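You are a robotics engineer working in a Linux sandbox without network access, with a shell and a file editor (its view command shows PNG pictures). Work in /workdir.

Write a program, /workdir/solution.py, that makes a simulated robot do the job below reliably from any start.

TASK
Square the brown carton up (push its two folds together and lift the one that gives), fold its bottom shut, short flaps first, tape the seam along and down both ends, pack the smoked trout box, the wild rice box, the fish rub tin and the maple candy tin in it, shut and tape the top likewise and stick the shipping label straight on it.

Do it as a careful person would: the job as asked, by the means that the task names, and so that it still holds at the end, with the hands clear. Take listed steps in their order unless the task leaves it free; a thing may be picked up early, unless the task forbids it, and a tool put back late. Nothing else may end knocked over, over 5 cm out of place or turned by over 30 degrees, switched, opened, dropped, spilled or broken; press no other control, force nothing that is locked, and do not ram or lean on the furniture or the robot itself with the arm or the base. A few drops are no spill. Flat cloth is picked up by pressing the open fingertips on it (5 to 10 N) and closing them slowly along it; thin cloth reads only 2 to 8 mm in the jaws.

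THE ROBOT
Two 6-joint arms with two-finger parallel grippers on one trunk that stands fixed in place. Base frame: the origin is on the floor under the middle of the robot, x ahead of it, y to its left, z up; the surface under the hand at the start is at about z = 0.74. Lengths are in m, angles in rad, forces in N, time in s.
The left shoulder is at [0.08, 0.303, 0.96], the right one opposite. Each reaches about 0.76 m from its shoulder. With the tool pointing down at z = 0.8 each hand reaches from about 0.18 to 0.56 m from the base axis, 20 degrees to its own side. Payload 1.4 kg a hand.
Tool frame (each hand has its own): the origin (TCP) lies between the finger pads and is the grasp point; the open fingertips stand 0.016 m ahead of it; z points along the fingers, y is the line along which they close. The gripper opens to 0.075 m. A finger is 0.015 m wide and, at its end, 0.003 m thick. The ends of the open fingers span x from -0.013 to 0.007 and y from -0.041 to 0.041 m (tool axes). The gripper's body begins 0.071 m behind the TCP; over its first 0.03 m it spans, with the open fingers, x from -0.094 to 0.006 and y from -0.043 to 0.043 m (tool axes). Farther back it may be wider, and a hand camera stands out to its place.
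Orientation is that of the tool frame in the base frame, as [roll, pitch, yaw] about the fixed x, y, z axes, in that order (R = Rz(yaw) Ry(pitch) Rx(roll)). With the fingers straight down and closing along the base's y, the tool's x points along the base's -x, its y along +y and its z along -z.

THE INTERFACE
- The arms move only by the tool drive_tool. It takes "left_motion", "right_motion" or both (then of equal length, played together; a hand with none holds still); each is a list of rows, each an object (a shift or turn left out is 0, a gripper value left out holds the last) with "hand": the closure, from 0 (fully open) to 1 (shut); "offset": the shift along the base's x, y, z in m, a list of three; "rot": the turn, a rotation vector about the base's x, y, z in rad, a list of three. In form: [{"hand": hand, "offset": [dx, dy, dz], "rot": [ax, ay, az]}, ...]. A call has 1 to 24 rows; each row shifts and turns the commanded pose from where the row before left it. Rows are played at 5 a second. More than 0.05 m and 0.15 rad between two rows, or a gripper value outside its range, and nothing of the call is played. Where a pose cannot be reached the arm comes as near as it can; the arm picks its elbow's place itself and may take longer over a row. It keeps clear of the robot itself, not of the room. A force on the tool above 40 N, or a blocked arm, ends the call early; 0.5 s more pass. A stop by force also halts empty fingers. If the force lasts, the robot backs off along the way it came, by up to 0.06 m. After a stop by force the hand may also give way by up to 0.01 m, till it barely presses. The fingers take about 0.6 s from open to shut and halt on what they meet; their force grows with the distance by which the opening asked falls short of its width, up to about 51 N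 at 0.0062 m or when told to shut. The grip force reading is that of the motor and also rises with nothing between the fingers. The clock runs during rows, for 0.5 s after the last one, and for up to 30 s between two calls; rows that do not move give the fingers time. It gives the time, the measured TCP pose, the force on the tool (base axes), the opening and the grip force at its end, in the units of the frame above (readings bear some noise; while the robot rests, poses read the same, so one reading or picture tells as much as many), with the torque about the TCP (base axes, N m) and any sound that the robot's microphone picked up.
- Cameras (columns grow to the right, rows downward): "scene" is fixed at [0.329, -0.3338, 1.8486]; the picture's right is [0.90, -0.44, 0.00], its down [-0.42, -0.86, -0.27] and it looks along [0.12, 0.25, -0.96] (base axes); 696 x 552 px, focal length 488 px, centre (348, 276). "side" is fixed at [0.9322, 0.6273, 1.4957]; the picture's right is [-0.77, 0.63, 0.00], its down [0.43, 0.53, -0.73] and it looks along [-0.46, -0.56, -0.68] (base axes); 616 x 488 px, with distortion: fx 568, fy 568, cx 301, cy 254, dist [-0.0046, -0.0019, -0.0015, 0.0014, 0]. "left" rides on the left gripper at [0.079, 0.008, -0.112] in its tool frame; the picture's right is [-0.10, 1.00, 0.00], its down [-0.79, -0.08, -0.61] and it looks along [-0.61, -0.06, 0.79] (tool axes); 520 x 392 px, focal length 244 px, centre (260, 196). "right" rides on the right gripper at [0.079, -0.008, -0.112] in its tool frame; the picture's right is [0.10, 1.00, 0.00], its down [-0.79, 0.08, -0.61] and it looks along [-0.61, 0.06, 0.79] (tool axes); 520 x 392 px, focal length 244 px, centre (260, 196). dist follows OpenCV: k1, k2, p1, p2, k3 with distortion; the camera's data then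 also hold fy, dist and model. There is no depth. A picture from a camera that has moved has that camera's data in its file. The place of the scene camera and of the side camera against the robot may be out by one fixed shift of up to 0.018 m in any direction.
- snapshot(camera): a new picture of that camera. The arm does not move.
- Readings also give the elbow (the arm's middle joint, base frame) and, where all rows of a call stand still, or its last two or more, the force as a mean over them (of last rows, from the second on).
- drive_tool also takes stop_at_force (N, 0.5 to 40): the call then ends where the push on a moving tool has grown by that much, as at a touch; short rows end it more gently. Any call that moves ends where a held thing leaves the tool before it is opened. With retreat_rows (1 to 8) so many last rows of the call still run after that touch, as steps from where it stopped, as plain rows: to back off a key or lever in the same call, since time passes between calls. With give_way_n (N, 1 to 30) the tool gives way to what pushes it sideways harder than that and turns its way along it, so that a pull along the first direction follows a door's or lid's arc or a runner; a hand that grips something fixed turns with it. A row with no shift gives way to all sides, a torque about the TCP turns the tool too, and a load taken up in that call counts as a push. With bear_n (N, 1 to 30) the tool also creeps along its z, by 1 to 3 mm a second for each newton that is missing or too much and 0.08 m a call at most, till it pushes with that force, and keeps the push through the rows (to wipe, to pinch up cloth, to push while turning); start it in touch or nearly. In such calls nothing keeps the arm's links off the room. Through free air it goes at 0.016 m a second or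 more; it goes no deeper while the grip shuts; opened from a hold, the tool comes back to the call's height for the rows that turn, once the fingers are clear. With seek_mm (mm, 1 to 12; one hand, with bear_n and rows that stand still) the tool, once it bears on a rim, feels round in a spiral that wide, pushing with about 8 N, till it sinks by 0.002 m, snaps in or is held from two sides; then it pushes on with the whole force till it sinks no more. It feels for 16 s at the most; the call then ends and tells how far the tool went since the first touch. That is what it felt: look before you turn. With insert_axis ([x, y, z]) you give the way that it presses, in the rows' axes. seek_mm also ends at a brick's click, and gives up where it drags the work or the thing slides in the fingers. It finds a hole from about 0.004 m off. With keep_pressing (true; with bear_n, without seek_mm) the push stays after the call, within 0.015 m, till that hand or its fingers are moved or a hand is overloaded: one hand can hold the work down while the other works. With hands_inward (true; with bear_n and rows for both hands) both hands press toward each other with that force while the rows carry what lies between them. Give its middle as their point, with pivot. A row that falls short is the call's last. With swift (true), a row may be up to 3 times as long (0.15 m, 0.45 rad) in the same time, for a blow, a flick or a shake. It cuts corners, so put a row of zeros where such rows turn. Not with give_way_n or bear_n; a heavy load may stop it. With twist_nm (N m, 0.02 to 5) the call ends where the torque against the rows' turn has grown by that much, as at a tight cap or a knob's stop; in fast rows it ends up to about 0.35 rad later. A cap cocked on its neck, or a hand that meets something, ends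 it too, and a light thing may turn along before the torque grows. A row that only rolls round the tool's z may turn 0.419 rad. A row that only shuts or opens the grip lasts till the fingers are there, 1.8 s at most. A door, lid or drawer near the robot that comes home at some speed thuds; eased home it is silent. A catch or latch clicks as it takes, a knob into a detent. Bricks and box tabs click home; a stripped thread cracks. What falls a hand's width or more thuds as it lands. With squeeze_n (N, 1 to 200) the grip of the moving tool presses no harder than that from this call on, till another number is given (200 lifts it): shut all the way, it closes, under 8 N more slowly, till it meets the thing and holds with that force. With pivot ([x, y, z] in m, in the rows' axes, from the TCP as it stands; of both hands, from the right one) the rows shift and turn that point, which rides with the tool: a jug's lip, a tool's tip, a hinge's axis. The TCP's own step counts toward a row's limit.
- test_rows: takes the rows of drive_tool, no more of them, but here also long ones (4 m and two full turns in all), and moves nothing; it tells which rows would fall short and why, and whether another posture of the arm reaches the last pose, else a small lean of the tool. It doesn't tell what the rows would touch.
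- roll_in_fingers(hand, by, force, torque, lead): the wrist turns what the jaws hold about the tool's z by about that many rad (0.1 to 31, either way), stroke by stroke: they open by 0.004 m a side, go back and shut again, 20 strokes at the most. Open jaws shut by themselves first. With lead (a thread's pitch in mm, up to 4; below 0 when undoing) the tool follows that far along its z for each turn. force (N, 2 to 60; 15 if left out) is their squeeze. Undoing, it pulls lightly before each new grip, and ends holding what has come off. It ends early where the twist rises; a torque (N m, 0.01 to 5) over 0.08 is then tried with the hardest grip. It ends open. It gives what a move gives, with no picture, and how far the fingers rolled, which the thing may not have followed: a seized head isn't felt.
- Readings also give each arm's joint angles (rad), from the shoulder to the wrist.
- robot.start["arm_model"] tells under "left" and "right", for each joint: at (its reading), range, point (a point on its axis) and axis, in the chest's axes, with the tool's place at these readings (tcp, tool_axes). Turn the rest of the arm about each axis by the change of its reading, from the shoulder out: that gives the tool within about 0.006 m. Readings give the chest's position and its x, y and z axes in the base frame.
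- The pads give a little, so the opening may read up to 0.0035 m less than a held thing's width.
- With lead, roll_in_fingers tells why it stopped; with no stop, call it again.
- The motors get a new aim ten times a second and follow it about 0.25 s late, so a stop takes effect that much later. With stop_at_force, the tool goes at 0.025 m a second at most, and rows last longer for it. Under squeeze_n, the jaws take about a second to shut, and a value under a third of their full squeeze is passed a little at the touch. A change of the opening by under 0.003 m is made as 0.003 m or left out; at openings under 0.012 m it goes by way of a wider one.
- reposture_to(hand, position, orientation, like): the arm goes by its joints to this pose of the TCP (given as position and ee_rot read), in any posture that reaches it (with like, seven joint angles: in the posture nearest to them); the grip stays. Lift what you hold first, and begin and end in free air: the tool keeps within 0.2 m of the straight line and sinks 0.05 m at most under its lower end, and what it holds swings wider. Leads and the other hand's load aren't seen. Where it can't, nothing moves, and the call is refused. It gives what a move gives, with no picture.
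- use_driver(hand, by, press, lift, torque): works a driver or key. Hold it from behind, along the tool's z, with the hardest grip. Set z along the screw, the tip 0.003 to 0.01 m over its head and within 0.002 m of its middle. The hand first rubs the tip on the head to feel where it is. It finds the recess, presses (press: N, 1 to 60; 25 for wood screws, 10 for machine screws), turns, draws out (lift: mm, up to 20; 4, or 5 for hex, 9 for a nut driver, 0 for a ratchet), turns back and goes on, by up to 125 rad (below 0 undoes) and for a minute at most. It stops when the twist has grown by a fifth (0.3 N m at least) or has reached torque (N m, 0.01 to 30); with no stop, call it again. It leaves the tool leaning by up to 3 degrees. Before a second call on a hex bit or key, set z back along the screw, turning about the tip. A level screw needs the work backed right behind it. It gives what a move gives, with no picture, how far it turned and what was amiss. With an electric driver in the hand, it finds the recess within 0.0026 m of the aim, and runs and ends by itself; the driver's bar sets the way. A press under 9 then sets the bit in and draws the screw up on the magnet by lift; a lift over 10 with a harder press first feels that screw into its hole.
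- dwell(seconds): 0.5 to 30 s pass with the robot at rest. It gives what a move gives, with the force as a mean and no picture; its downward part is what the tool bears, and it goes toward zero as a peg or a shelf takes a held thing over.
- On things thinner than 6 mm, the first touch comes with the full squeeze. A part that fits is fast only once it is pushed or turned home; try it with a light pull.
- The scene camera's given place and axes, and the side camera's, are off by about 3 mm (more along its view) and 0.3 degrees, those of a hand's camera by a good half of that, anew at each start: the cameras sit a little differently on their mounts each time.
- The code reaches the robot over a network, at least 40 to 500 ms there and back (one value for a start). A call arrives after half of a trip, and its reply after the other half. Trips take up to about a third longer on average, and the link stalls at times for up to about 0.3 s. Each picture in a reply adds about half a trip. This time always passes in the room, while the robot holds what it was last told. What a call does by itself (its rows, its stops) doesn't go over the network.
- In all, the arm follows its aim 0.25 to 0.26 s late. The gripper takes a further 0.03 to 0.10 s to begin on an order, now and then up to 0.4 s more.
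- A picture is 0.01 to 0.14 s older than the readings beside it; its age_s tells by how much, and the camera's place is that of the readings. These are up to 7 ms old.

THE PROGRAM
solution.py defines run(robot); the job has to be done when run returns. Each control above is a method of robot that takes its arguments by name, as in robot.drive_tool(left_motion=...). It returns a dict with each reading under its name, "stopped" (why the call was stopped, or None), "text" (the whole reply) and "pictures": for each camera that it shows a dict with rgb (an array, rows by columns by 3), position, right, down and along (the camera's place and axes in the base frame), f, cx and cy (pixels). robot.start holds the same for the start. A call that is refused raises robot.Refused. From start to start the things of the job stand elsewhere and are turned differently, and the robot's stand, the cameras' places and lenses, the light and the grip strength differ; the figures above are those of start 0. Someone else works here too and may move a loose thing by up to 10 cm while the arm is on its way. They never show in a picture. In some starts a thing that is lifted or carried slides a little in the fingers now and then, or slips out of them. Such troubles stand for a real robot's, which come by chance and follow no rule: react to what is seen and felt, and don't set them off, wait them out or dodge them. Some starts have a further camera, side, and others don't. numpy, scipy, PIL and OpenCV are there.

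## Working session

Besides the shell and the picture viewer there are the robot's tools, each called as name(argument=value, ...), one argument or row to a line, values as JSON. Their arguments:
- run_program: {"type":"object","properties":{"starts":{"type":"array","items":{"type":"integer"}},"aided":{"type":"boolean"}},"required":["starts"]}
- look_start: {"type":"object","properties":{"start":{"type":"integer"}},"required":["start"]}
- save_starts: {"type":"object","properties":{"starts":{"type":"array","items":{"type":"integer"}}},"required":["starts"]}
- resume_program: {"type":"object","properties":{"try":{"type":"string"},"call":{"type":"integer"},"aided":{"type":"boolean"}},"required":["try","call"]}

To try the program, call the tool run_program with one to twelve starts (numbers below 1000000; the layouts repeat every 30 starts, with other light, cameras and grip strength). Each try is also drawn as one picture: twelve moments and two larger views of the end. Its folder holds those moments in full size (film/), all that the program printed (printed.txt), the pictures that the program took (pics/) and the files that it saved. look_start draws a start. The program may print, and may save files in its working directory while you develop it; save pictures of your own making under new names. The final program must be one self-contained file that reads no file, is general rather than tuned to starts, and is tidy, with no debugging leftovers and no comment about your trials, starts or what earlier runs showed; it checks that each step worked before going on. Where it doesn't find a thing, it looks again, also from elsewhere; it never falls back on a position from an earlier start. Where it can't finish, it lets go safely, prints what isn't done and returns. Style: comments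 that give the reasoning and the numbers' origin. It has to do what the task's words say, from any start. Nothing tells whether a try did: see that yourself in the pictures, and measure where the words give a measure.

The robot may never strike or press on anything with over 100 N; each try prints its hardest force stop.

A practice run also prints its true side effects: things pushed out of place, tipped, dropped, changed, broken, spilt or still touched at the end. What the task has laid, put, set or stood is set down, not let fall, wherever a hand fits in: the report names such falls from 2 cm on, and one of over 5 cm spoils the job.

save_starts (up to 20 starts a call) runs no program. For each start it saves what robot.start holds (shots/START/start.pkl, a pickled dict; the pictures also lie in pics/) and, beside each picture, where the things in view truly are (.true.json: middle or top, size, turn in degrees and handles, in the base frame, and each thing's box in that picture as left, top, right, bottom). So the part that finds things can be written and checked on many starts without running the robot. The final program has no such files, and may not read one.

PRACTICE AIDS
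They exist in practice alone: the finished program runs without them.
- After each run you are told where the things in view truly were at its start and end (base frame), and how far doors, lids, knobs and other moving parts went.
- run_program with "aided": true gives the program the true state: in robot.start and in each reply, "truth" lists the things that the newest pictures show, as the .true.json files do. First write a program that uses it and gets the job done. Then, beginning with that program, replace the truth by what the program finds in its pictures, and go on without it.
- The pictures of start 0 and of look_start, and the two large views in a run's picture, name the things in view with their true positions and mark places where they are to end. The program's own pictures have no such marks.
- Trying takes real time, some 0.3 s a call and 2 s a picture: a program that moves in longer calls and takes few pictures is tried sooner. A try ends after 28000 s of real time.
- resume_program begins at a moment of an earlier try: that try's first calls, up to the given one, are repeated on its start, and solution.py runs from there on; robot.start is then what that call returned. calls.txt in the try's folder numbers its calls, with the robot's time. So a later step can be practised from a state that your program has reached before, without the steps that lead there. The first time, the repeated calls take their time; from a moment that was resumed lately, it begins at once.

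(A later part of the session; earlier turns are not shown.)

run_program(
  starts=[0],
  aided=true,
)

```text
start 0: the program ran to its end; ended at 134 s after 79 calls; force stops 0; side effects: none; picture: runs/019_start0/film.png
truly, at the start (base frame, m): brown carton middle [0.484, 0.089, 0.742], turned -100.0 degrees; smoked trout box middle [0.32, 0.256, 0.754], turned 103.0 degrees; brown carton inside top [0.441, 0.097, 0.823], turned -100.0 degrees; wild rice box middle [0.38, 0.427, 0.758], turned 137.0 degrees; fish rub tin middle [0.491, 0.428, 0.759], turned 173.0 degrees; maple candy tin middle [0.535, 0.306, 0.759], turned -6.0 degrees; shipping label middle [0.385, -0.496, 0.815], turned -65.0 degrees; brown carton back bottom flap middle [0.366, -0.052, 0.751], turned to 0.0 degrees (shut 90.0, open 0.0); brown carton back wall middle [0.456, -0.068, 0.751], turned to 178.0 degrees (shut 90.0, open 0.0); brown carton front bottom flap middle [0.395, 0.105, 0.742], turned to 0.0 degrees (shut 90.0, open 0.0); brown carton left bottom flap middle [0.404, 0.134, 0.748], turned to 0.0 degrees (shut 90.0, open 0.0); brown carton left wall middle [0.49, 0.119, 0.748], turned to 2.0 degrees (shut 90.0, open 0.0); brown carton back top flap middle [0.546, -0.084, 0.751], turned to 0.0 degrees (shut 90.0, open 0.0); brown carton front top flap middle [0.574, 0.073, 0.742], turned to 0.0 degrees (shut 90.0, open 0.0); brown carton left top flap middle [0.576, 0.104, 0.748], turned to 0.0 degrees (shut 90.0, open 0.0); blue tape gun middle [0.51, -0.295, 0.769], turned -8.0 degrees
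truly, at the end (base frame, m): brown carton middle [0.486, 0.049, 0.742], turned -95.0 degrees; smoked trout box middle [0.32, 0.256, 0.754], turned 103.0 degrees; brown carton inside top [0.441, 0.053, 0.823], turned -95.0 degrees; wild rice box middle [0.38, 0.427, 0.758], turned 137.0 degrees; fish rub tin middle [0.491, 0.428, 0.759], turned 173.0 degrees; maple candy tin middle [0.535, 0.306, 0.759], turned -6.0 degrees; shipping label middle [0.385, -0.496, 0.815], turned -65.0 degrees; blue tape gun middle [0.51, -0.295, 0.769], turned -8.0 degrees; brown carton right wall middle [0.468, -0.141, 0.745], turned to 2.0 degrees (shut 90.0, open 0.0); brown carton left wall middle [0.489, 0.079, 0.748], turned to 2.0 degrees (shut 90.0, open 0.0); brown carton back wall middle [0.471, -0.111, 0.751], turned to 178.0 degrees (shut 90.0, open 0.0); brown carton right bottom flap middle [0.381, -0.132, 0.745], turned to 0.1 degrees (shut 90.0, open 0.0); brown carton left bottom flap middle [0.402, 0.087, 0.748], turned to 0.1 degrees (shut 90.0, open 0.0); brown carton left top flap middle [0.576, 0.071, 0.748], turned to 0.3 degrees (shut 90.0, open 0.0); brown carton back bottom flap middle [0.38, -0.102, 0.751], turned to 0.2 degrees (shut 90.0, open 0.0); brown carton back top flap middle [0.562, -0.119, 0.751], turned to 0.4 degrees (shut 90.0, open 0.0)
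truly, parts that move: brown carton back bottom flap turns from 90 (shut) to 0 (open) degrees: 0 at the start, 0 to 0.4 on the way, 0.2 at the end; brown carton back wall turns from 90 (shut) to 0 (open) degrees: 178 at the start, 178 to 178 on the way, 178 at the end; brown carton front bottom flap turns from 90 (shut) to 0 (open) degrees: 0 at the start, 0 to 0.3 on the way, 0.3 at the end; brown carton left bottom flap turns from 90 (shut) to 0 (open) degrees: 0 at the start, 0 to 0.3 on the way, 0.1 at the end; brown carton left wall turns from 90 (shut) to 0 (open) degrees: 2 at the start, 2 to 2 on the way, 2 at the end; brown carton back top flap turns from 90 (shut) to 0 (open) degrees: 0 at the start, 0 to 0.5 on the way, 0.4 at the end; brown carton front top flap turns from 90 (shut) to 0 (open) degrees: 0 at the start, 0 to 0 on the way, -0 at the end; brown carton left top flap turns from 90 (shut) to 0 (open) degrees: 0 at the start, 0 to 0.4 on the way, 0.3 at the end
```

```bash
cd /workdir; ./last
```

```text
/workdir/runs/019_start0
[8 t=13] push | l [0.497 0.207 0.754] e[-5 -1  0] r[0 1 0] F[-1 10  1] w0.0000 | r [ 0.436 -0.171  0.758] e[2 8 2] r[ 1 -1  0] F[-2 -9  0] w0.0000
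[17 t=26]  | l [0.497 0.207 0.754] e[-5 -1  0] r[0 1 0] F[0 9 2] w0.0000 | r [ 0.459 -0.148  0.895] e[22 13 21] r[ 3 -6  1] F[ -2 -10   0] w0.0000
TRIAL 30 0 10 False [(1, 2.0), (3, 2.0), (5, 2.0), (8, 2.0), (10, 2.0), (12, 2.0), (15, 2.0), (17, 2.0), (21, 2.0)]
   carton [0.485, 0.093, 0.742] yaw -100.0 tilt 0 z[0.74, 0.743] walls l2.0 b178.0 rNone
[23 t=37] push | l [0.498 0.211 0.754] e[-5 -2  0] r[0 1 0] F[ 3 11  3] w0.0000 | r [ 0.439 -0.17   0.76 ] e[5 8 5] r[ 2 -1  0] F[-3 -9  1] w0.0000
[32 t=50]  | l [0.498 0.211 0.754] e[-5 -2  0] r[0 1 0] F[ 3 11  2] w0.0000 | r [ 0.466 -0.144  0.904] e[29 15 30] r[ 4 -8  0] F[ -1 -10   0] w0.0000
TRIAL 30 10 10 False [(1, 2.0), (3, 2.0), (5, 2.0), (8, 2.0), (11, 2.0), (13, 2.0), (16, 2.0), (18, 2.0), (23, 2.0)]
   carton [0.491, 0.089, 0.742] yaw -98.0 tilt 0 z[0.74, 0.743] walls l2.0 b178.0 rNone
[38 t=62] push | l [0.5   0.2   0.755] e[-5 -5  0] r[0 0 0] F[ 3  8 -1] w0.0000 | r [ 0.449 -0.178  0.757] e[-1  5  1] r[1 0 0] F[-2 -8  1] w0.0000
[47 t=74]  | l [0.498 0.201 0.755] e[-6 -5 -1] r[0 1 0] F[ 0  8 -1] w0.0000 | r [ 0.475 -0.154  0.897] e[23 11 23] r[ 4 -6  0] F[-1 -8  0] w0.0000
TRIAL 15 10 10 False [(1, 2.0), (3, 2.0), (5, 2.0), (8, 2.0), (10, 2.0), (13, 2.0), (16, 2.0), (18, 2.0), (22, 2.0)]
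   carton [0.491, 0.088, 0.742] yaw -98.0 tilt 0 z[0.74, 0.743] walls l2.0 b178.0 rNone
[53 t=88] push | l [0.501 0.207 0.754] e[-3 -1  0] r[-1  0  0] F[ 2 10  3] w0.0000 | r [ 0.452 -0.177  0.76 ] e[2 9 4] r[2 0 1] F[-4 -9  0] w0.0000
[62 t=101]  | l [0.488 0.165 0.762] e[-17 -43   9] r[-6  2 -4] F[0 0 0] w0.0000 | r [ 0.473 -0.111  0.906] e[21 57 31] r[12 -6  5] F[-1 -2 -3] w0.0000
TRIAL 30 -8 10 True [(1, 2.0), (3, 2.0), (6, 2.0), (1, 2.0), (0, 2.0), (0, 2.0), (0, 2.0), (0, 2.0), (0, 2.0)]
   carton [0.486, 0.048, 0.742] yaw -95.0 tilt 0 z[0.74, 0.744] walls l2.0 b178.0 rNone
[67 t=115] push | l [0.487 0.164 0.753] e[-6 -5  0] r[ 0  1 -1] F[-1 14  1] w0.0000 | r [ 0.46  -0.216  0.759] e[1 9 4] r[1 0 1] F[ -3 -14   1] w0.0000
[76 t=128]  | l [0.487 0.164 0.753] e[-6 -5  0] r[ 0  1 -1] F[ 0 14  3] w0.0000 | r [ 0.504 -0.18   0.923] e[43 27 49] r[  6 -12   1] F[ -2 -12   2] w0.0000
TRIAL 30 5 16 False [(1, 2.0), (3, 2.0), (6, 2.0), (9, 2.0), (12, 2.0), (15, 2.0), (18, 2.0), (21, 2.0), (26, 2.0)]
   carton [0.486, 0.049, 0.742] yaw -95.0 tilt 0 z[0.74, 0.744] walls l2.0 b178.0 rNone
```

```bash
cd /workdir; ls; cat lib.py
```

```text
__pycache__
cam.py
core.py
crop.py
ident.py
last
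lib.py
mont.py
pics
runs
search.py
search2.py
shots
solution.py
src
st.py
start0
truth0.pkl
v
import numpy as np, cv2, json, os, pickle
from scipy.spatial.transform import Rotation as Rot
np.set_printoptions(precision=4,suppress=True,linewidth=160)
D=np.pi/180
def log(*a):
    with open('log.txt','a') as f: print(*a,file=f)
X,Y,Z=np.eye(3)
def V(*a): return np.array(a,float)
def unit(v): v=np.asarray(v,float); return v/np.linalg.norm(v)
def rot(axis,a): return Rot.from_rotvec(np.asarray(axis,float)*a).as_matrix()
def rvec(R): return Rot.from_matrix(R).as_rotvec()
def frame(z,x=None,y=None):
    z=unit(z)
    if x is not None:
        x=np.asarray(x,float); x=unit(x-z*(x@z)); y=np.cross(z,x)
    else:
        y=np.asarray(y,float); y=unit(y-z*(y@z)); x=np.cross(y,z)
    return np.stack([x,y,z],1)
DOWN=frame(-Z,x=-X)
def down(yaw=0,pitch=0,roll=0):
    """yaw about z; pitch>0 fingers lean forward (away along the yawed x); roll>0 fingers lean to the left"""
    return rot(Z,yaw*D)@rot(X,roll*D)@rot(Y,-pitch*D)@DOWN
R0=V([0,0,1],[0,1,0],[-1,0,0])
SIDE={'left':1,'right':-1}
LO=V(-2.5,-1.536,-1.536,-1.536,-1.536,-2.059); HI=V(2.5,2.059,1.483,1.536,1.536,2.059)
def canon(h,q):
    s=SIDE[h]; return V(-s*q[0],q[1],q[3]-np.pi/2,q[4],s*(q[5]-np.pi/2),-s*q[6])
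def uncanon(h,a):
    s=SIDE[h]; return [-s*a[0],a[1],0.0,a[2]+np.pi/2,a[3],s*a[4]+np.pi/2,-s*a[5]]
def fk(h,a,full=False):
    R=rot(Z,a[0]); S=V(.06,.3*SIDE[h],.96)+R@V(.02,0,0)
    R=R@rot(Y,a[1]); E=S+R@V(0,0,.264)
    R=R@rot(Y,a[2]); F=E+R@V(.245,0,.06)
    R=R@rot(Y,a[3]); W=F+R@V(.074,0,0)
    R=R@rot(Z,a[4])@rot(X,a[5])@R0
    P=W+R@V(.044,0,.1663)
    return (P,R,S,E,F,W) if full else (P,R)
def wrap(a): return (a+np.pi)%(2*np.pi)-np.pi
def ik(h,P,R):
    """returns canonical joints, margin (rad; <0 = out of range)"""
    W=P-R@V(.044,0,.1663)-V(.06,.3*SIDE[h],.96)
    a1=np.arctan2(W[1],W[0]); M=rot(Z,-a1)@R@R0.T
    a5=np.arcsin(np.clip(M[1,0],-1,1)); p=np.arctan2(-M[2,0],M[0,0]); a6=np.arctan2(-M[1,2],M[1,1])
    r=np.hypot(W[0],W[1])-.02-.074*np.cos(p); z=W[2]+.074*np.sin(p)
    l1,l2=.264,np.hypot(.245,.06); d=np.hypot(r,z)
    c=(d*d-l1*l1-l2*l2)/(2*l1*l2); e=np.arccos(np.clip(c,-1,1))
    a2=np.arctan2(r,z)-np.arctan2(l2*np.sin(e),l1+l2*np.cos(e)); a3=e-np.arctan2(.245,.06)
    a=V(a1,a2,a3,wrap(p-a2-a3),a5,a6)
    m=min((a-LO).min(),(HI-a).min(),e-.25 if c<1 else -.25-(c-1))
    return a,m
def project(c,P):
    d=np.asarray(P,float)-c['position']
    z=d@c['along']; x=d@c['right']/z; y=d@c['down']/z
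    if 'dist' in c:
        k1,k2,p1,p2,k3=c['dist']; r2=x*x+y*y; k=1+k1*r2+k2*r2*r2+k3*r2**3
        x,y=x*k+2*p1*x*y+p2*(r2+2*x*x), y*k+p1*(r2+2*y*y)+2*p2*x*y
    return np.stack([c['cx']+c['f']*x,c['cy']+c.get('fy',c['f'])*y],-1)
def ray(c,uv):
    uv=np.asarray(uv,float)
    return c['along']+((uv[...,0]-c['cx'])/c['f'])[...,None]*c['right']+((uv[...,1]-c['cy'])/c.get('fy',c['f']))[...,None]*c['down']
def onz(c,uv,z):
    r=ray(c,uv); return c['position']+r*((z-c['position'][2])/r[...,2])[...,None]
def loadpic(path):
    c=json.load(open(path.replace('.png','.json')))
    c={k:(np.array(v) if isinstance(v,list) else v) for k,v in c.items()}
    c['rgb']=cv2.imread(path)[:,:,::-1].copy()
    return c
class Bot:
    def __init__(s,robot,state=None):
        s.robot=robot; s.r=robot.start; s.truth={}; s.n=0
        s.cmd={h:s.pose(h) for h in SIDE}; s.note(robot.start)
        if state:
            st=pickle.load(open(state,'rb')); s.cmd=st['cmd']; s.n=st['n']; s.mem=st.get('mem',{})
        else: s.mem={}
    def save(s,name=None):
        pickle.dump({'cmd':s.cmd,'n':s.n,'mem':s.mem,'truth':s.truth,'r':{k:v for k,v in s.r.items() if k.startswith(('left','right','time'))}},open(name or 'state_%03d.pkl'%s.n,'wb'))
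    def note(s,r):
        for t in r.get('truth',[]): s.truth[t['name'].replace('brown carton ','')]=t
    def pose(s,h): return V(*s.r[h+'_position']),Rot.from_euler('xyz',s.r[h+'_ee_rot']).as_matrix()
    def force(s,h): return V(*s.r[h+'_contact_force'])
    def width(s,h): return s.r[h+'_grip_width']
    def call(s,name,**k):
        r=getattr(s.robot,name)(**k); s.n+=1; s.note(r)
        if 'time' in r: s.r=r
        return r
    def snap(s,cam):
        r=s.call('snapshot',camera=cam); s.save(); return r['pictures'][cam]
    def play(s,paths,**k):
        """paths: {hand:[(P,R,grip or None),...]} of equal length, one entry a row"""
        n=len(next(iter(paths.values())))
        for h,p in paths.items():
            w=min((ik(h,P,R)[1],i) for i,(P,R,g) in enumerate(p))
            if w[0]<0: log('  !ik',h,w,ik(h,*p[w[1]][:2])[0])
        for i0 in range(0,n,24):
            args={}
            for h,p in paths.items():
                rows=[];P0,Q0=s.cmd[h]
                for P,R,g in p[i0:i0+24]:
                    row={'offset':[float(v) for v in P-P0],'rot':[float(v) for v in rvec(R@Q0.T)]}
                    if g is not None: row['hand']=float(g)
                    rows.append(row);P0,Q0=P,R
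                s.cmd[h]=(P0,Q0); args[h+'_motion']=rows
            r=s.call('drive_tool',**args,**k)
            extra=[l for l in r['text'].split('\n') if not l.startswith(('time','left_','right_','chest','stops so far','left joints','right joints'))]
            if extra: log('  >>',extra)
            if r['stopped'] or 'out of reach' in r['text']:
                log('  STOP',r['stopped'])
                for h in paths: s.cmd[h]=s.pose(h)
                s.save(); return r['stopped'] or 'short'
            s.save()
    def go(s,left=None,right=None,step=.04,turn=.14,**k):
        """each of left/right: list of waypoints (P,R,grip); None keeps; both advance together"""
        W={h:(w if isinstance(w,list) else [w]) for h,w in (('left',left),('right',right)) if w is not None}
        cur={h:s.cmd[h] for h in W}; paths={h:[] for h in W}
        for i in range(max(map(len,W.values()))):
            nxt={};n=1
            for h,w in W.items():
                e=tuple(w[i] if i<len(w) and w[i] is not None else ())+(None,)*3
                P=cur[h][0] if e[0] is None else np.asarray(e[0],float); R=cur[h][1] if e[1] is None else e[1]
                nxt[h]=(P,R,e[2]); n=max(n,int(np.ceil(np.linalg.norm(P-cur[h][0])/step-1e-6)),int(np.ceil(np.linalg.norm(rvec(R@cur[h][1].T))/turn-1e-6)))
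            for h,(P,R,g) in nxt.items():
                P0,Q0=cur[h]; w=rvec(R@Q0.T)
                paths[h]+=[(P0+(P-P0)*j/n,rot(w,j/n)@Q0,g) for j in range(1,n+1)]; cur[h]=(P,R)
        return s.play(paths,**k)
    def show(s,tag='',hands=('left','right')):
        o='[%d t=%.0f] %s'%(s.n,s.r['time'],tag)
        for h in hands:
            P,R=s.pose(h); o+=' | %s %s e%s r%s F%s w%.4f'%(h[0],P.round(3),((P-s.cmd[h][0])*1000).round().astype(int),(rvec(R@s.cmd[h][1].T)/D).round().astype(int),s.force(h).round().astype(int),s.width(h))
        log(o)
    def carton(s):
        t=s.truth; c=t.get('brown carton')
        o='   carton %s yaw %s tilt %s z%s'%(c['centre'],c['yaw'],c['tilt'],c['foot_top_z']) if c else ''
        o+=' walls '+' '.join('%s%s'%(w[0],t.get(w+' wall',{}).get('now')) for w in ('left','back','right'))
        for e in ('bottom','top'): o+=' %s '%e+' '.join('%s%s'%(w[0],t.get('%s %s flap'%(w,e),{}).get('now')) for w in ('left','right','front','back'))
        log(o)
def camat(h,C,target,up):
    """tool pose that puts the hand camera at C looking at target, picture's down opposite to up"""
    s=SIDE[h]; Rc=np.stack([V(-.10*s,1,0),V(-.79,-.08*s,-.61),V(-.61,-.06*s,.79)],1); Rc=frame(Rc[:,2],x=Rc[:,0])
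    R=frame(np.asarray(target)-C,y=-np.asarray(up,float))@Rc.T
    return C-R@V(.079,.008*s,-.112),R
def clampR(h,p,lean=55):
    s=SIDE[h]; u=V(np.cos(p*D),0,-np.sin(p*D)); z=-s*Y*np.sin(lean*D)+u*np.cos(lean*D)
    return frame(z,x=s*Y)
def clamp(c,p,half,g=0,lean=55):
    o={}
    for h,s in SIDE.items():
        R=clampR(h,p,lean); o[h]=(c+s*Y*half-R@V(-.013,0,.016),R,g)
    return o
def both(ws): return {h:[w[h] for w in ws] for h in SIDE}

ROLLER=V(.226,-.040,0)
def gunR(m,th):
    th=th*D; xg=-(np.cos(th)*m+np.sin(th)*Z); yg=np.cos(th)*Z-np.sin(th)*m
    return np.stack([xg,yg,np.cross(xg,yg)],1)
def hv(a): return V(np.cos(a*D),np.sin(a*D),0)
def settle(b,n=2,gain=1.,tol=.002,**want):
    """want: hand=(P,R): shift the command till the reading is there"""
    for i in range(n):
        w={}
        for h,(P,R) in want.items():
            p,r=b.pose(h); e=P-p; a=rvec(R@r.T)
            if np.linalg.norm(e)>tol or np.linalg.norm(a)>.025: w[h]=(b.cmd[h][0]+gain*e,rot(a,gain)@b.cmd[h][1])
        if not w: return
        b.go(**w)
def others(b,skip=('flap','wall','carton','box','tin','inside')):
    for k,t in b.truth.items():
        if not any(w in k for w in skip): log('    ',{a:v for a,v in t.items() if a not in('box',)})
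def jac(h,a):
    P,R=fk(h,a); J=np.zeros((6,6))
    for i in range(6):
        p,r=fk(h,a+1e-5*np.eye(6)[i]); J[:,i]=np.r_[p-P,rvec(r@R.T)]/1e-5
    return J
```

```bash
cd /workdir; cat core.py; cat st.py; cat solution.py; cat mont.py crop.py last
```

```text
from lib import *
KP=V(80,80,80,10,10,10); FR=V(.0045,.009,.008,.008,.009,.007)
class Hand:
    def __init__(s,name,pose):
        s.name=name; s.P,s.R=pose; s.sent=pose; s.push=np.zeros(3); s.at=V(0,0,.012); s.carry=(0,np.zeros(3)); s.lash=np.zeros(6); s.trim=np.zeros(6)
        s.q=ik(name,*pose)[0]
    def aim(s,P,R,push):
        q,m=ik(s.name,P,R); s.worst=min(s.worst,m)
        s.lash=np.clip(s.lash+(q-s.q)/.002,-1,1); s.q=q; s.P,s.R,s.push=P,R,push
        w,com=s.carry
        W=np.r_[push+w*Z,np.cross(R@s.at,push)+np.cross(R@com,w*Z)]
        c=q+jac(s.name,q).T@W/KP+FR*s.lash+s.trim
        return fk(s.name,np.clip(c,LO+.005,HI-.005))
class Rig(Bot):
    def __init__(s,robot,state=None):
        Bot.__init__(s,robot,state)
        if 'hands' in s.mem: s.h=s.mem['hands']
        else:
            s.h=s.mem['hands']={h:Hand(h,s.pose(h)) for h in SIDE}
            for h in SIDE: s.h[h].sent=s.cmd[h]
        if state:
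            s.truth={**pickle.load(open(state,'rb')).get('truth',{}),**s.truth}
    def move(s,left=None,right=None,step=.03,turn=.11,hold=0,**k):
        """waypoints (P,R,grip,push)"""
        W={h:(w if isinstance(w,list) else [w]) for h,w in (('left',left),('right',right)) if w is not None}
        paths={h:[] for h in W}
        for h in W: s.h[h].worst=9
        for i in range(max(map(len,W.values()))):
            nxt={};n=1
            for h,w in W.items():
                H=s.h[h]; e=tuple(w[i] if i<len(w) and w[i] is not None else ())+(None,)*4
                P=H.P if e[0] is None else np.asarray(e[0],float); R=H.R if e[1] is None else e[1]; F=H.push if e[3] is None else np.asarray(e[3],float)
                nxt[h]=(H.P,H.R,H.push,P,R,F,e[2])
                n=max(n,int(np.ceil(max(np.linalg.norm(P-H.P)/step,np.linalg.norm(rvec(R@H.R.T))/turn,np.linalg.norm(F-H.push)/2)-1e-6)))
            for h,(P0,R0_,F0,P,R,F,g) in nxt.items():
                w=rvec(R@R0_.T)
                paths[h]+=[s.h[h].aim(P0+(P-P0)*j/n,rot(w,j/n)@R0_,F0+(F-F0)*j/n)+(g,) for j in range(1,n+1)]
        for h in W:
            if s.h[h].worst<0: log('  !! ik',h,s.h[h].worst)
            paths[h]+=paths[h][-1:]*hold
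        # split rows that the compensation made too long
        out={h:[] for h in W}; cur={h:s.cmd[h] for h in W}
        for i in range(len(paths[h])):
            n=max(1,*[int(np.ceil(max(np.linalg.norm(paths[h][i][0]-cur[h][0])/.049,np.linalg.norm(rvec(paths[h][i][1]@cur[h][1].T))/.148))) for h in W])
            for h in W:
                P,R,g=paths[h][i]; P0,Q=cur[h]; w=rvec(R@Q.T)
                out[h]+=[(P0+(P-P0)*j/n,rot(w,j/n)@Q,g) for j in range(1,n+1)]; cur[h]=(P,R)
        r=s.play(out,**k)
        if r:
            for h in W: s.here(h)
            s.save()
            if not k.get('stop_at_force'): raise Exception('stopped')
        return r
    def here(s,h):
        H=s.h[h]; H.P,H.R=s.pose(h); H.q=ik(h,H.P,H.R)[0]; H.push=np.zeros(3); H.lash*=0; H.trim*=0
    def settle(s,*hands,n=2,tol=.002):
        for i in range(n):
            w={}
            for h in hands:
                H=s.h[h]; P,R=s.pose(h)
                if np.linalg.norm(P-H.P)<tol and np.linalg.norm(rvec(R@H.R.T))<.015: continue
                e=H.q-ik(h,P,R)[0]; big=abs(e)>.002
                H.lash=np.where(big,np.sign(e),H.lash); H.trim+=np.where(big,.8*e,0); w[h]=[()]
            if not w: return
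            s.move(**w)
    def show(s,tag='',hands=('left','right')):
        o='[%d t=%.0f] %s'%(s.n,s.r['time'],tag)
        for h in hands:
            P,R=s.pose(h); H=s.h[h]; o+=' | %s %s e%s r%s F%s w%.4f'%(h[0],P.round(3),((P-H.P)*1000).round().astype(int),(rvec(R@H.R.T)/D).round().astype(int),s.force(h).round().astype(int),s.width(h))
        log(o)
def tipat(p,R,tip=(-.003,0,.016)): return p-R@V(*tip)
from core import *
TZ=.74
def park(b):
    b.move(left=[(V(.30,.36,.97),down(10,10),None,np.zeros(3))],right=[(V(.30,-.36,.97),down(-10,10),None,np.zeros(3))],step=.045,turn=.14)
def look(b):
    b.snap('scene'); b.snap('side')
O=np.zeros(3)
TIP=V(.002,0,.016)
def square(b,o,h):
    H=rot(Z,h*D); a=H@Y; o=V(o[0],o[1],TZ)
    RL=H@frame((.3,-.55,-.78),x=-X); RR=H@frame((.3,.5,-.8),x=-X)
    def L(d,z,F): return (tipat(o+a*(.112+d)+Z*z,RL,TIP),RL,1,F)
    def Rr(phi,r,F,dz=0):
        R=rot(H@X,0)@RR
        return (tipat(o-a*(.11+r*np.cos(phi*D))+Z*(r*np.sin(phi*D)+dz),R,TIP),R,1,F)
    b.move(left=[L(.012,.10,O),L(.012,.015,O)],right=[Rr(0,.175,O,.10),Rr(0,.175,O,.015)]); b.settle('left','right'); b.show('over')
    b.move(left=[L(.012,0,-Z*2),L(0,0,-Z*2),L(0,0,-Z*3-a*7)],right=[Rr(0,.175,-Z*1),Rr(0,.162,-Z*1),Rr(0,.162,a*7)],step=.008); b.show('push'); b.carton()
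    for phi,r,N in ((15,.162,8),(30,.16,8),(45,.155,6),(60,.15,4.5),(80,.148,3.5),(100,.148,3)):
        b.move(left=[L(0,0,-Z*3-a*N)],right=[Rr(phi,r,a*N+Z*.7)],step=.012); b.show(phi); b.carton()
    b.move(right=[Rr(106,.150,a*3-Z*3)],step=.01)
    b.move(left=[L(.012,0,O),L(.06,.06,O),L(.14,.18,O)]); b.show(); b.carton()
    for phi in (120,133):
        b.move(right=[Rr(phi,.155,a*2.5-Z*4)],step=.012); b.show(phi); b.carton()
    b.move(right=[Rr(phi,.155,a*2.5-Z*4)],hold=3)
    b.move(right=[Rr(120,.158,a*1.5-Z*2),Rr(105,.16,a*1-Z),Rr(90,.16,O),Rr(75,.162,O),Rr(60,.2,O),Rr(60,.24,O)],step=.015); b.show(); b.carton()
def grip(c,a,gap,N,lam=62,h=0,w=0):
    H=rot(Z,h*D); y=H@Y
    RA=H@clampR('left',28+a,lam); RB=H@frame(rot(Y,a*.45*D)@V(.45,.75,-.5),x=-X)
    return dict(left=(tipat(c+y*(.112+gap),RA,(-.013,0,.016)),RA,0,-y*N+Z*w),right=(tipat(c-y*(.112+gap),RB),RB,1,y*N+Z*w))
def rel(b):
    t=b.truth; l,r=V(*t['left wall']['centre']),V(*t['right wall']['centre'])
    P,R=b.pose('left'); A=P+R@V(-.013,0,.016); P,R=b.pose('right'); B=P+R@V(-.003,0,.016)
    log('      A-lw',((A-l)*1000).round(),'B-rw',((B-r)*1000).round(),'axis',t['right wall']['axis'],'wall',t['right wall']['now'],t['left wall']['now'])
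import sys; sys.path.insert(0,'/workdir')
from st import *
def trial(b,leanL,leanR,N,edge=False):
    c=b.truth['brown carton']; h=c['yaw']+90; H=rot(Z,h*D); a=H@Y; o=V(*c['centre'][:2],TZ)
    RL=H@down(0,18,-leanL); RR=H@down(0,18,leanR)
    if edge: RR=H@rot(X,leanR*D)@rot(Y,-12*D)@down(-90)
    def L(d,z,F): return (tipat(o+a*(.113+d)+Z*z,RL,TIP),RL,1,F)
    def Rr(d,z,F,be=0): return (tipat(o+a*(.11-(.383+d)*np.cos(be*D))+Z*(z+.383*np.sin(be*D)),RR,V(.007,0,.016) if edge else TIP),RR,1,F)
    b.move(left=[L(.012,.03,O)],right=[Rr(.012,.03,O)]); b.settle('left','right')
    b.move(left=[L(.012,0,-Z*2),L(0,0,-Z*2),L(0,0,-Z*2-a*N)],right=[Rr(.012,0,-Z*1),Rr(0,0,O),Rr(0,0,a*N)],step=.008); b.show('push')
    out=[]
    for be in (1.5,3,5,7,9,11,13,15,18):
        b.move(right=[Rr(0,0,a*N+Z*(.6+N*np.tan(be*D)),be)],step=.006)
        t=b.truth; out.append((t['brown carton']['tilt'],t['left wall']['now']))
        if out[-1][1]>6: break
    b.show(); log('TRIAL',leanL,leanR,N,edge,out)
    b.move(left=[L(0,0,-Z*2-a*3)],right=[Rr(0,0,a*3,be)])
    b.move(left=[L(0,0,-Z*2-a*3),L(0,0,-Z*2),L(.012,.03,O)],right=[Rr(0,0,a*3,0),Rr(0,0,O),Rr(.012,.03,O)],step=.015); b.carton()
def run(robot):
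    b=Rig(robot); park(b); look(b)
    b.move(left=[(V(.48,.22,.88),down(0,18,-20),1)],right=[(V(.43,-.19,.88),down(0,18),1)])
    for k in ((30,0,10),(30,10,10),(15,10,10),(30,-8,10,True),(30,5,16)):
        trial(b,*k)
    b.snap('side')
import sys,cv2,numpy as np,glob,os
# usage: mont.py run cols scale [pattern ...]
run=sys.argv[1]
if run=='last': run=sorted(glob.glob('/workdir/runs/*'))[-1]
else: run=glob.glob('/workdir/runs/%s*'%run)[0]
cols=int(sys.argv[2]); sc=float(sys.argv[3]); pats=sys.argv[4:] or ['*']
fs=[]
for p in pats:
    fs+=[f for f in sorted(glob.glob(run+'/'+(p if '/' in p else 'pics/'+p)+'.png')) if not os.path.basename(f).startswith('000')]
ims=[]
for f in fs:
    im=cv2.resize(cv2.imread(f),None,fx=sc,fy=sc,interpolation=cv2.INTER_CUBIC if sc>1 else cv2.INTER_AREA); cv2.putText(im,os.path.basename(f)[:-4],(3,14),0,.5,(0,255,255),1); ims.append(im)
H=max(i.shape[0] for i in ims);W=max(i.shape[1] for i in ims)
o=np.zeros((H*((len(ims)+cols-1)//cols),W*cols,3),np.uint8)
for k,i in enumerate(ims): o[k//cols*H:k//cols*H+i.shape[0],k%cols*W:k%cols*W+i.shape[1]]=i
cv2.imwrite('/workdir/v/m.png',o); print(run,len(ims),o.shape)
import sys,cv2,numpy as np,glob,os
# usage: crop.py run cols scale x0 y0 x1 y1 [pattern ...]
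run=sys.argv[1]
run=sorted(glob.glob('/workdir/runs/*'))[-1] if run=='last' else glob.glob('/workdir/runs/%s*'%run)[0]
cols=int(sys.argv[2]); sc=float(sys.argv[3]); x0,y0,x1,y1=map(int,sys.argv[4:8]); pats=sys.argv[8:] or ['*']
fs=[]
for p in pats: fs+=[f for f in sorted(glob.glob(run+'/'+(p if '/' in p else 'pics/'+p)+'.png')) if not os.path.basename(f).startswith('000')]
ims=[]
for f in fs:
    im=cv2.resize(cv2.imread(f)[y0:y1,x0:x1],None,fx=sc,fy=sc,interpolation=cv2.INTER_CUBIC if sc>1 else cv2.INTER_AREA); cv2.putText(im,os.path.basename(f)[:-4],(3,14),0,.5,(0,255,255),1); ims.append(im)
H=max(i.shape[0] for i in ims);W=max(i.shape[1] for i in ims)
o=np.zeros((H*((len(ims)+cols-1)//cols),W*cols,3),np.uint8)
for k,i in enumerate(ims): o[k//cols*H:k//cols*H+i.shape[0],k%cols*W:k%cols*W+i.shape[1]]=i
cv2.imwrite('/workdir/v/m.png',o); print(run,len(ims),o.shape)
#!/bin/bash
n=$(ls /workdir/runs | tail -1 | cut -d_ -f1); for d in /workdir/runs/${n}_*; do echo $d; cat $d/log.txt | sed 's/ bottom l.*//' | cut -c1-${1:-220}; cat $d/printed.txt | tail -15; done
```

View /workdir/start0/pics/000_scene.png

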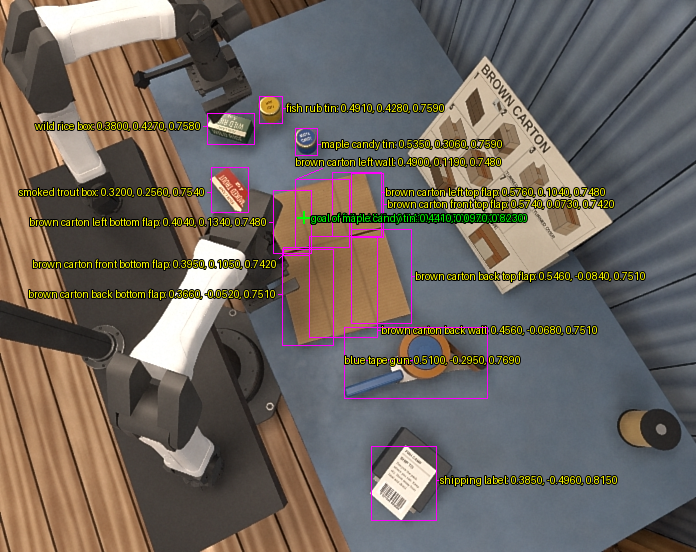

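View /workdir/start0/pics/000_side.png

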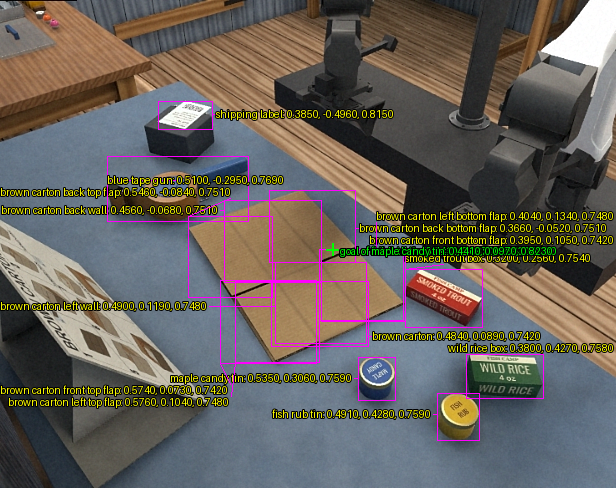

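```bash
cd /workdir; ls v src pics | head -80; python3 -c "
import pickle
t=pickle.load(open('truth0.pkl','rb'))
x=t[0]
for k in (x if isinstance(x,list) else x.values()): print({a:b for a,b in k.items() if a!='box'})
"; ls runs
```

```text
pics:

src:
kin.py

v:
a.png
b.png
c.png
m.png
{'name': 'brown carton', 'centre': [0.484, 0.089, 0.742], 'size': [0.22, 0.101, 0.004], 'yaw': -100.0, 'tilt': 0, 'foot_top_z': [0.74, 0.743]}
{'name': 'smoked trout box', 'centre': [0.32, 0.256, 0.754], 'size': [0.12, 0.052, 0.028], 'yaw': 103.0, 'tilt': 0, 'foot_top_z': [0.74, 0.768]}
{'name': 'brown carton inside', 'top': [0.441, 0.097, 0.823], 'size': [0.208, 0.148], 'yaw': -100.0}
{'name': 'wild rice box', 'centre': [0.38, 0.427, 0.758], 'size': [0.1, 0.05, 0.036], 'yaw': 137.0, 'tilt': 0, 'foot_top_z': [0.74, 0.776]}
{'name': 'fish rub tin', 'centre': [0.491, 0.428, 0.759], 'size': [0.053, 0.053, 0.039], 'yaw': 173.0, 'tilt': 0, 'foot_top_z': [0.74, 0.779]}
{'name': 'maple candy tin', 'centre': [0.535, 0.306, 0.759], 'size': [0.053, 0.053, 0.039], 'yaw': -6.0, 'tilt': 0, 'foot_top_z': [0.74, 0.779]}
{'name': 'shipping label', 'centre': [0.385, -0.496, 0.815], 'size': [0.076, 0.114, 0.0], 'yaw': -65.0, 'tilt': 0, 'foot_top_z': [0.814, 0.816]}
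{'name': 'brown carton back bottom flap', 'centre': [0.366, -0.052, 0.751], 'handles': [[0.328, -0.082, 0.751]], 'moves': 'turns', 'axis': [-0.18, -0.98, 0.0], 'pivot': [0.407, -0.059, 0.751], 'now': 0.0, 'shut_open': [90.0, 0.0]}
{'name': 'brown carton back wall', 'centre': [0.456, -0.068, 0.751], 'moves': 'turns', 'axis': [-0.98, 0.18, 0.0], 'pivot': [0.437, -0.176, 0.749], 'now': 178.0, 'shut_open': [90.0, 0.0]}
{'name': 'brown carton front bottom flap', 'centre': [0.395, 0.105, 0.742], 'handles': [[0.369, 0.146, 0.742]], 'moves': 'turns', 'axis': [0.18, 0.98, 0.0], 'pivot': [0.435, 0.098, 0.742], 'now': 0.0, 'shut_open': [90.0, 0.0]}
{'name': 'brown carton left bottom flap', 'centre': [0.404, 0.134, 0.748], 'handles': [[0.367, 0.115, 0.749]], 'moves': 'turns', 'axis': [-0.18, -0.98, 0.03], 'pivot': [0.444, 0.127, 0.748], 'now': 0.0, 'shut_open': [90.0, 0.0]}
{'name': 'brown carton left wall', 'centre': [0.49, 0.119, 0.748], 'moves': 'turns', 'axis': [-0.98, 0.18, 0.0], 'pivot': [0.476, 0.04, 0.749], 'now': 2.0, 'shut_open': [90.0, 0.0]}
{'name': 'brown carton back top flap', 'centre': [0.546, -0.084, 0.751], 'handles': [[0.578, -0.09, 0.751]], 'moves': 'turns', 'axis': [0.18, 0.98, 0.0], 'pivot': [0.506, -0.077, 0.751], 'now': 0.0, 'shut_open': [90.0, 0.0]}
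{'name': 'brown carton front top flap', 'centre': [0.574, 0.073, 0.742], 'handles': [[0.606, 0.068, 0.742]], 'moves': 'turns', 'axis': [-0.18, -0.98, 0.0], 'pivot': [0.534, 0.08, 0.742], 'now': 0.0, 'shut_open': [90.0, 0.0]}
{'name': 'brown carton left top flap', 'centre': [0.576, 0.104, 0.748], 'handles': [[0.608, 0.098, 0.748]], 'moves': 'turns', 'axis': [0.18, 0.98, -0.03], 'pivot': [0.536, 0.111, 0.748], 'now': 0.0, 'shut_open': [90.0, 0.0]}
{'name': 'blue tape gun', 'centre': [0.51, -0.295, 0.769], 'size': [0.307, 0.125, 0.058], 'yaw': -8.0, 'tilt': 0, 'foot_top_z': [0.74, 0.798], 'handles': [[0.415, -0.299, 0.769]]}
003_start0
004_start0
005_start17
006_start17
007_start17
008_start17
009_start17
010_start17
011_start0
012_start0
013_start0
014_start0
015_start0
015_start14
016_start17
017_start17
018_start0
018_start12
019_start0
```

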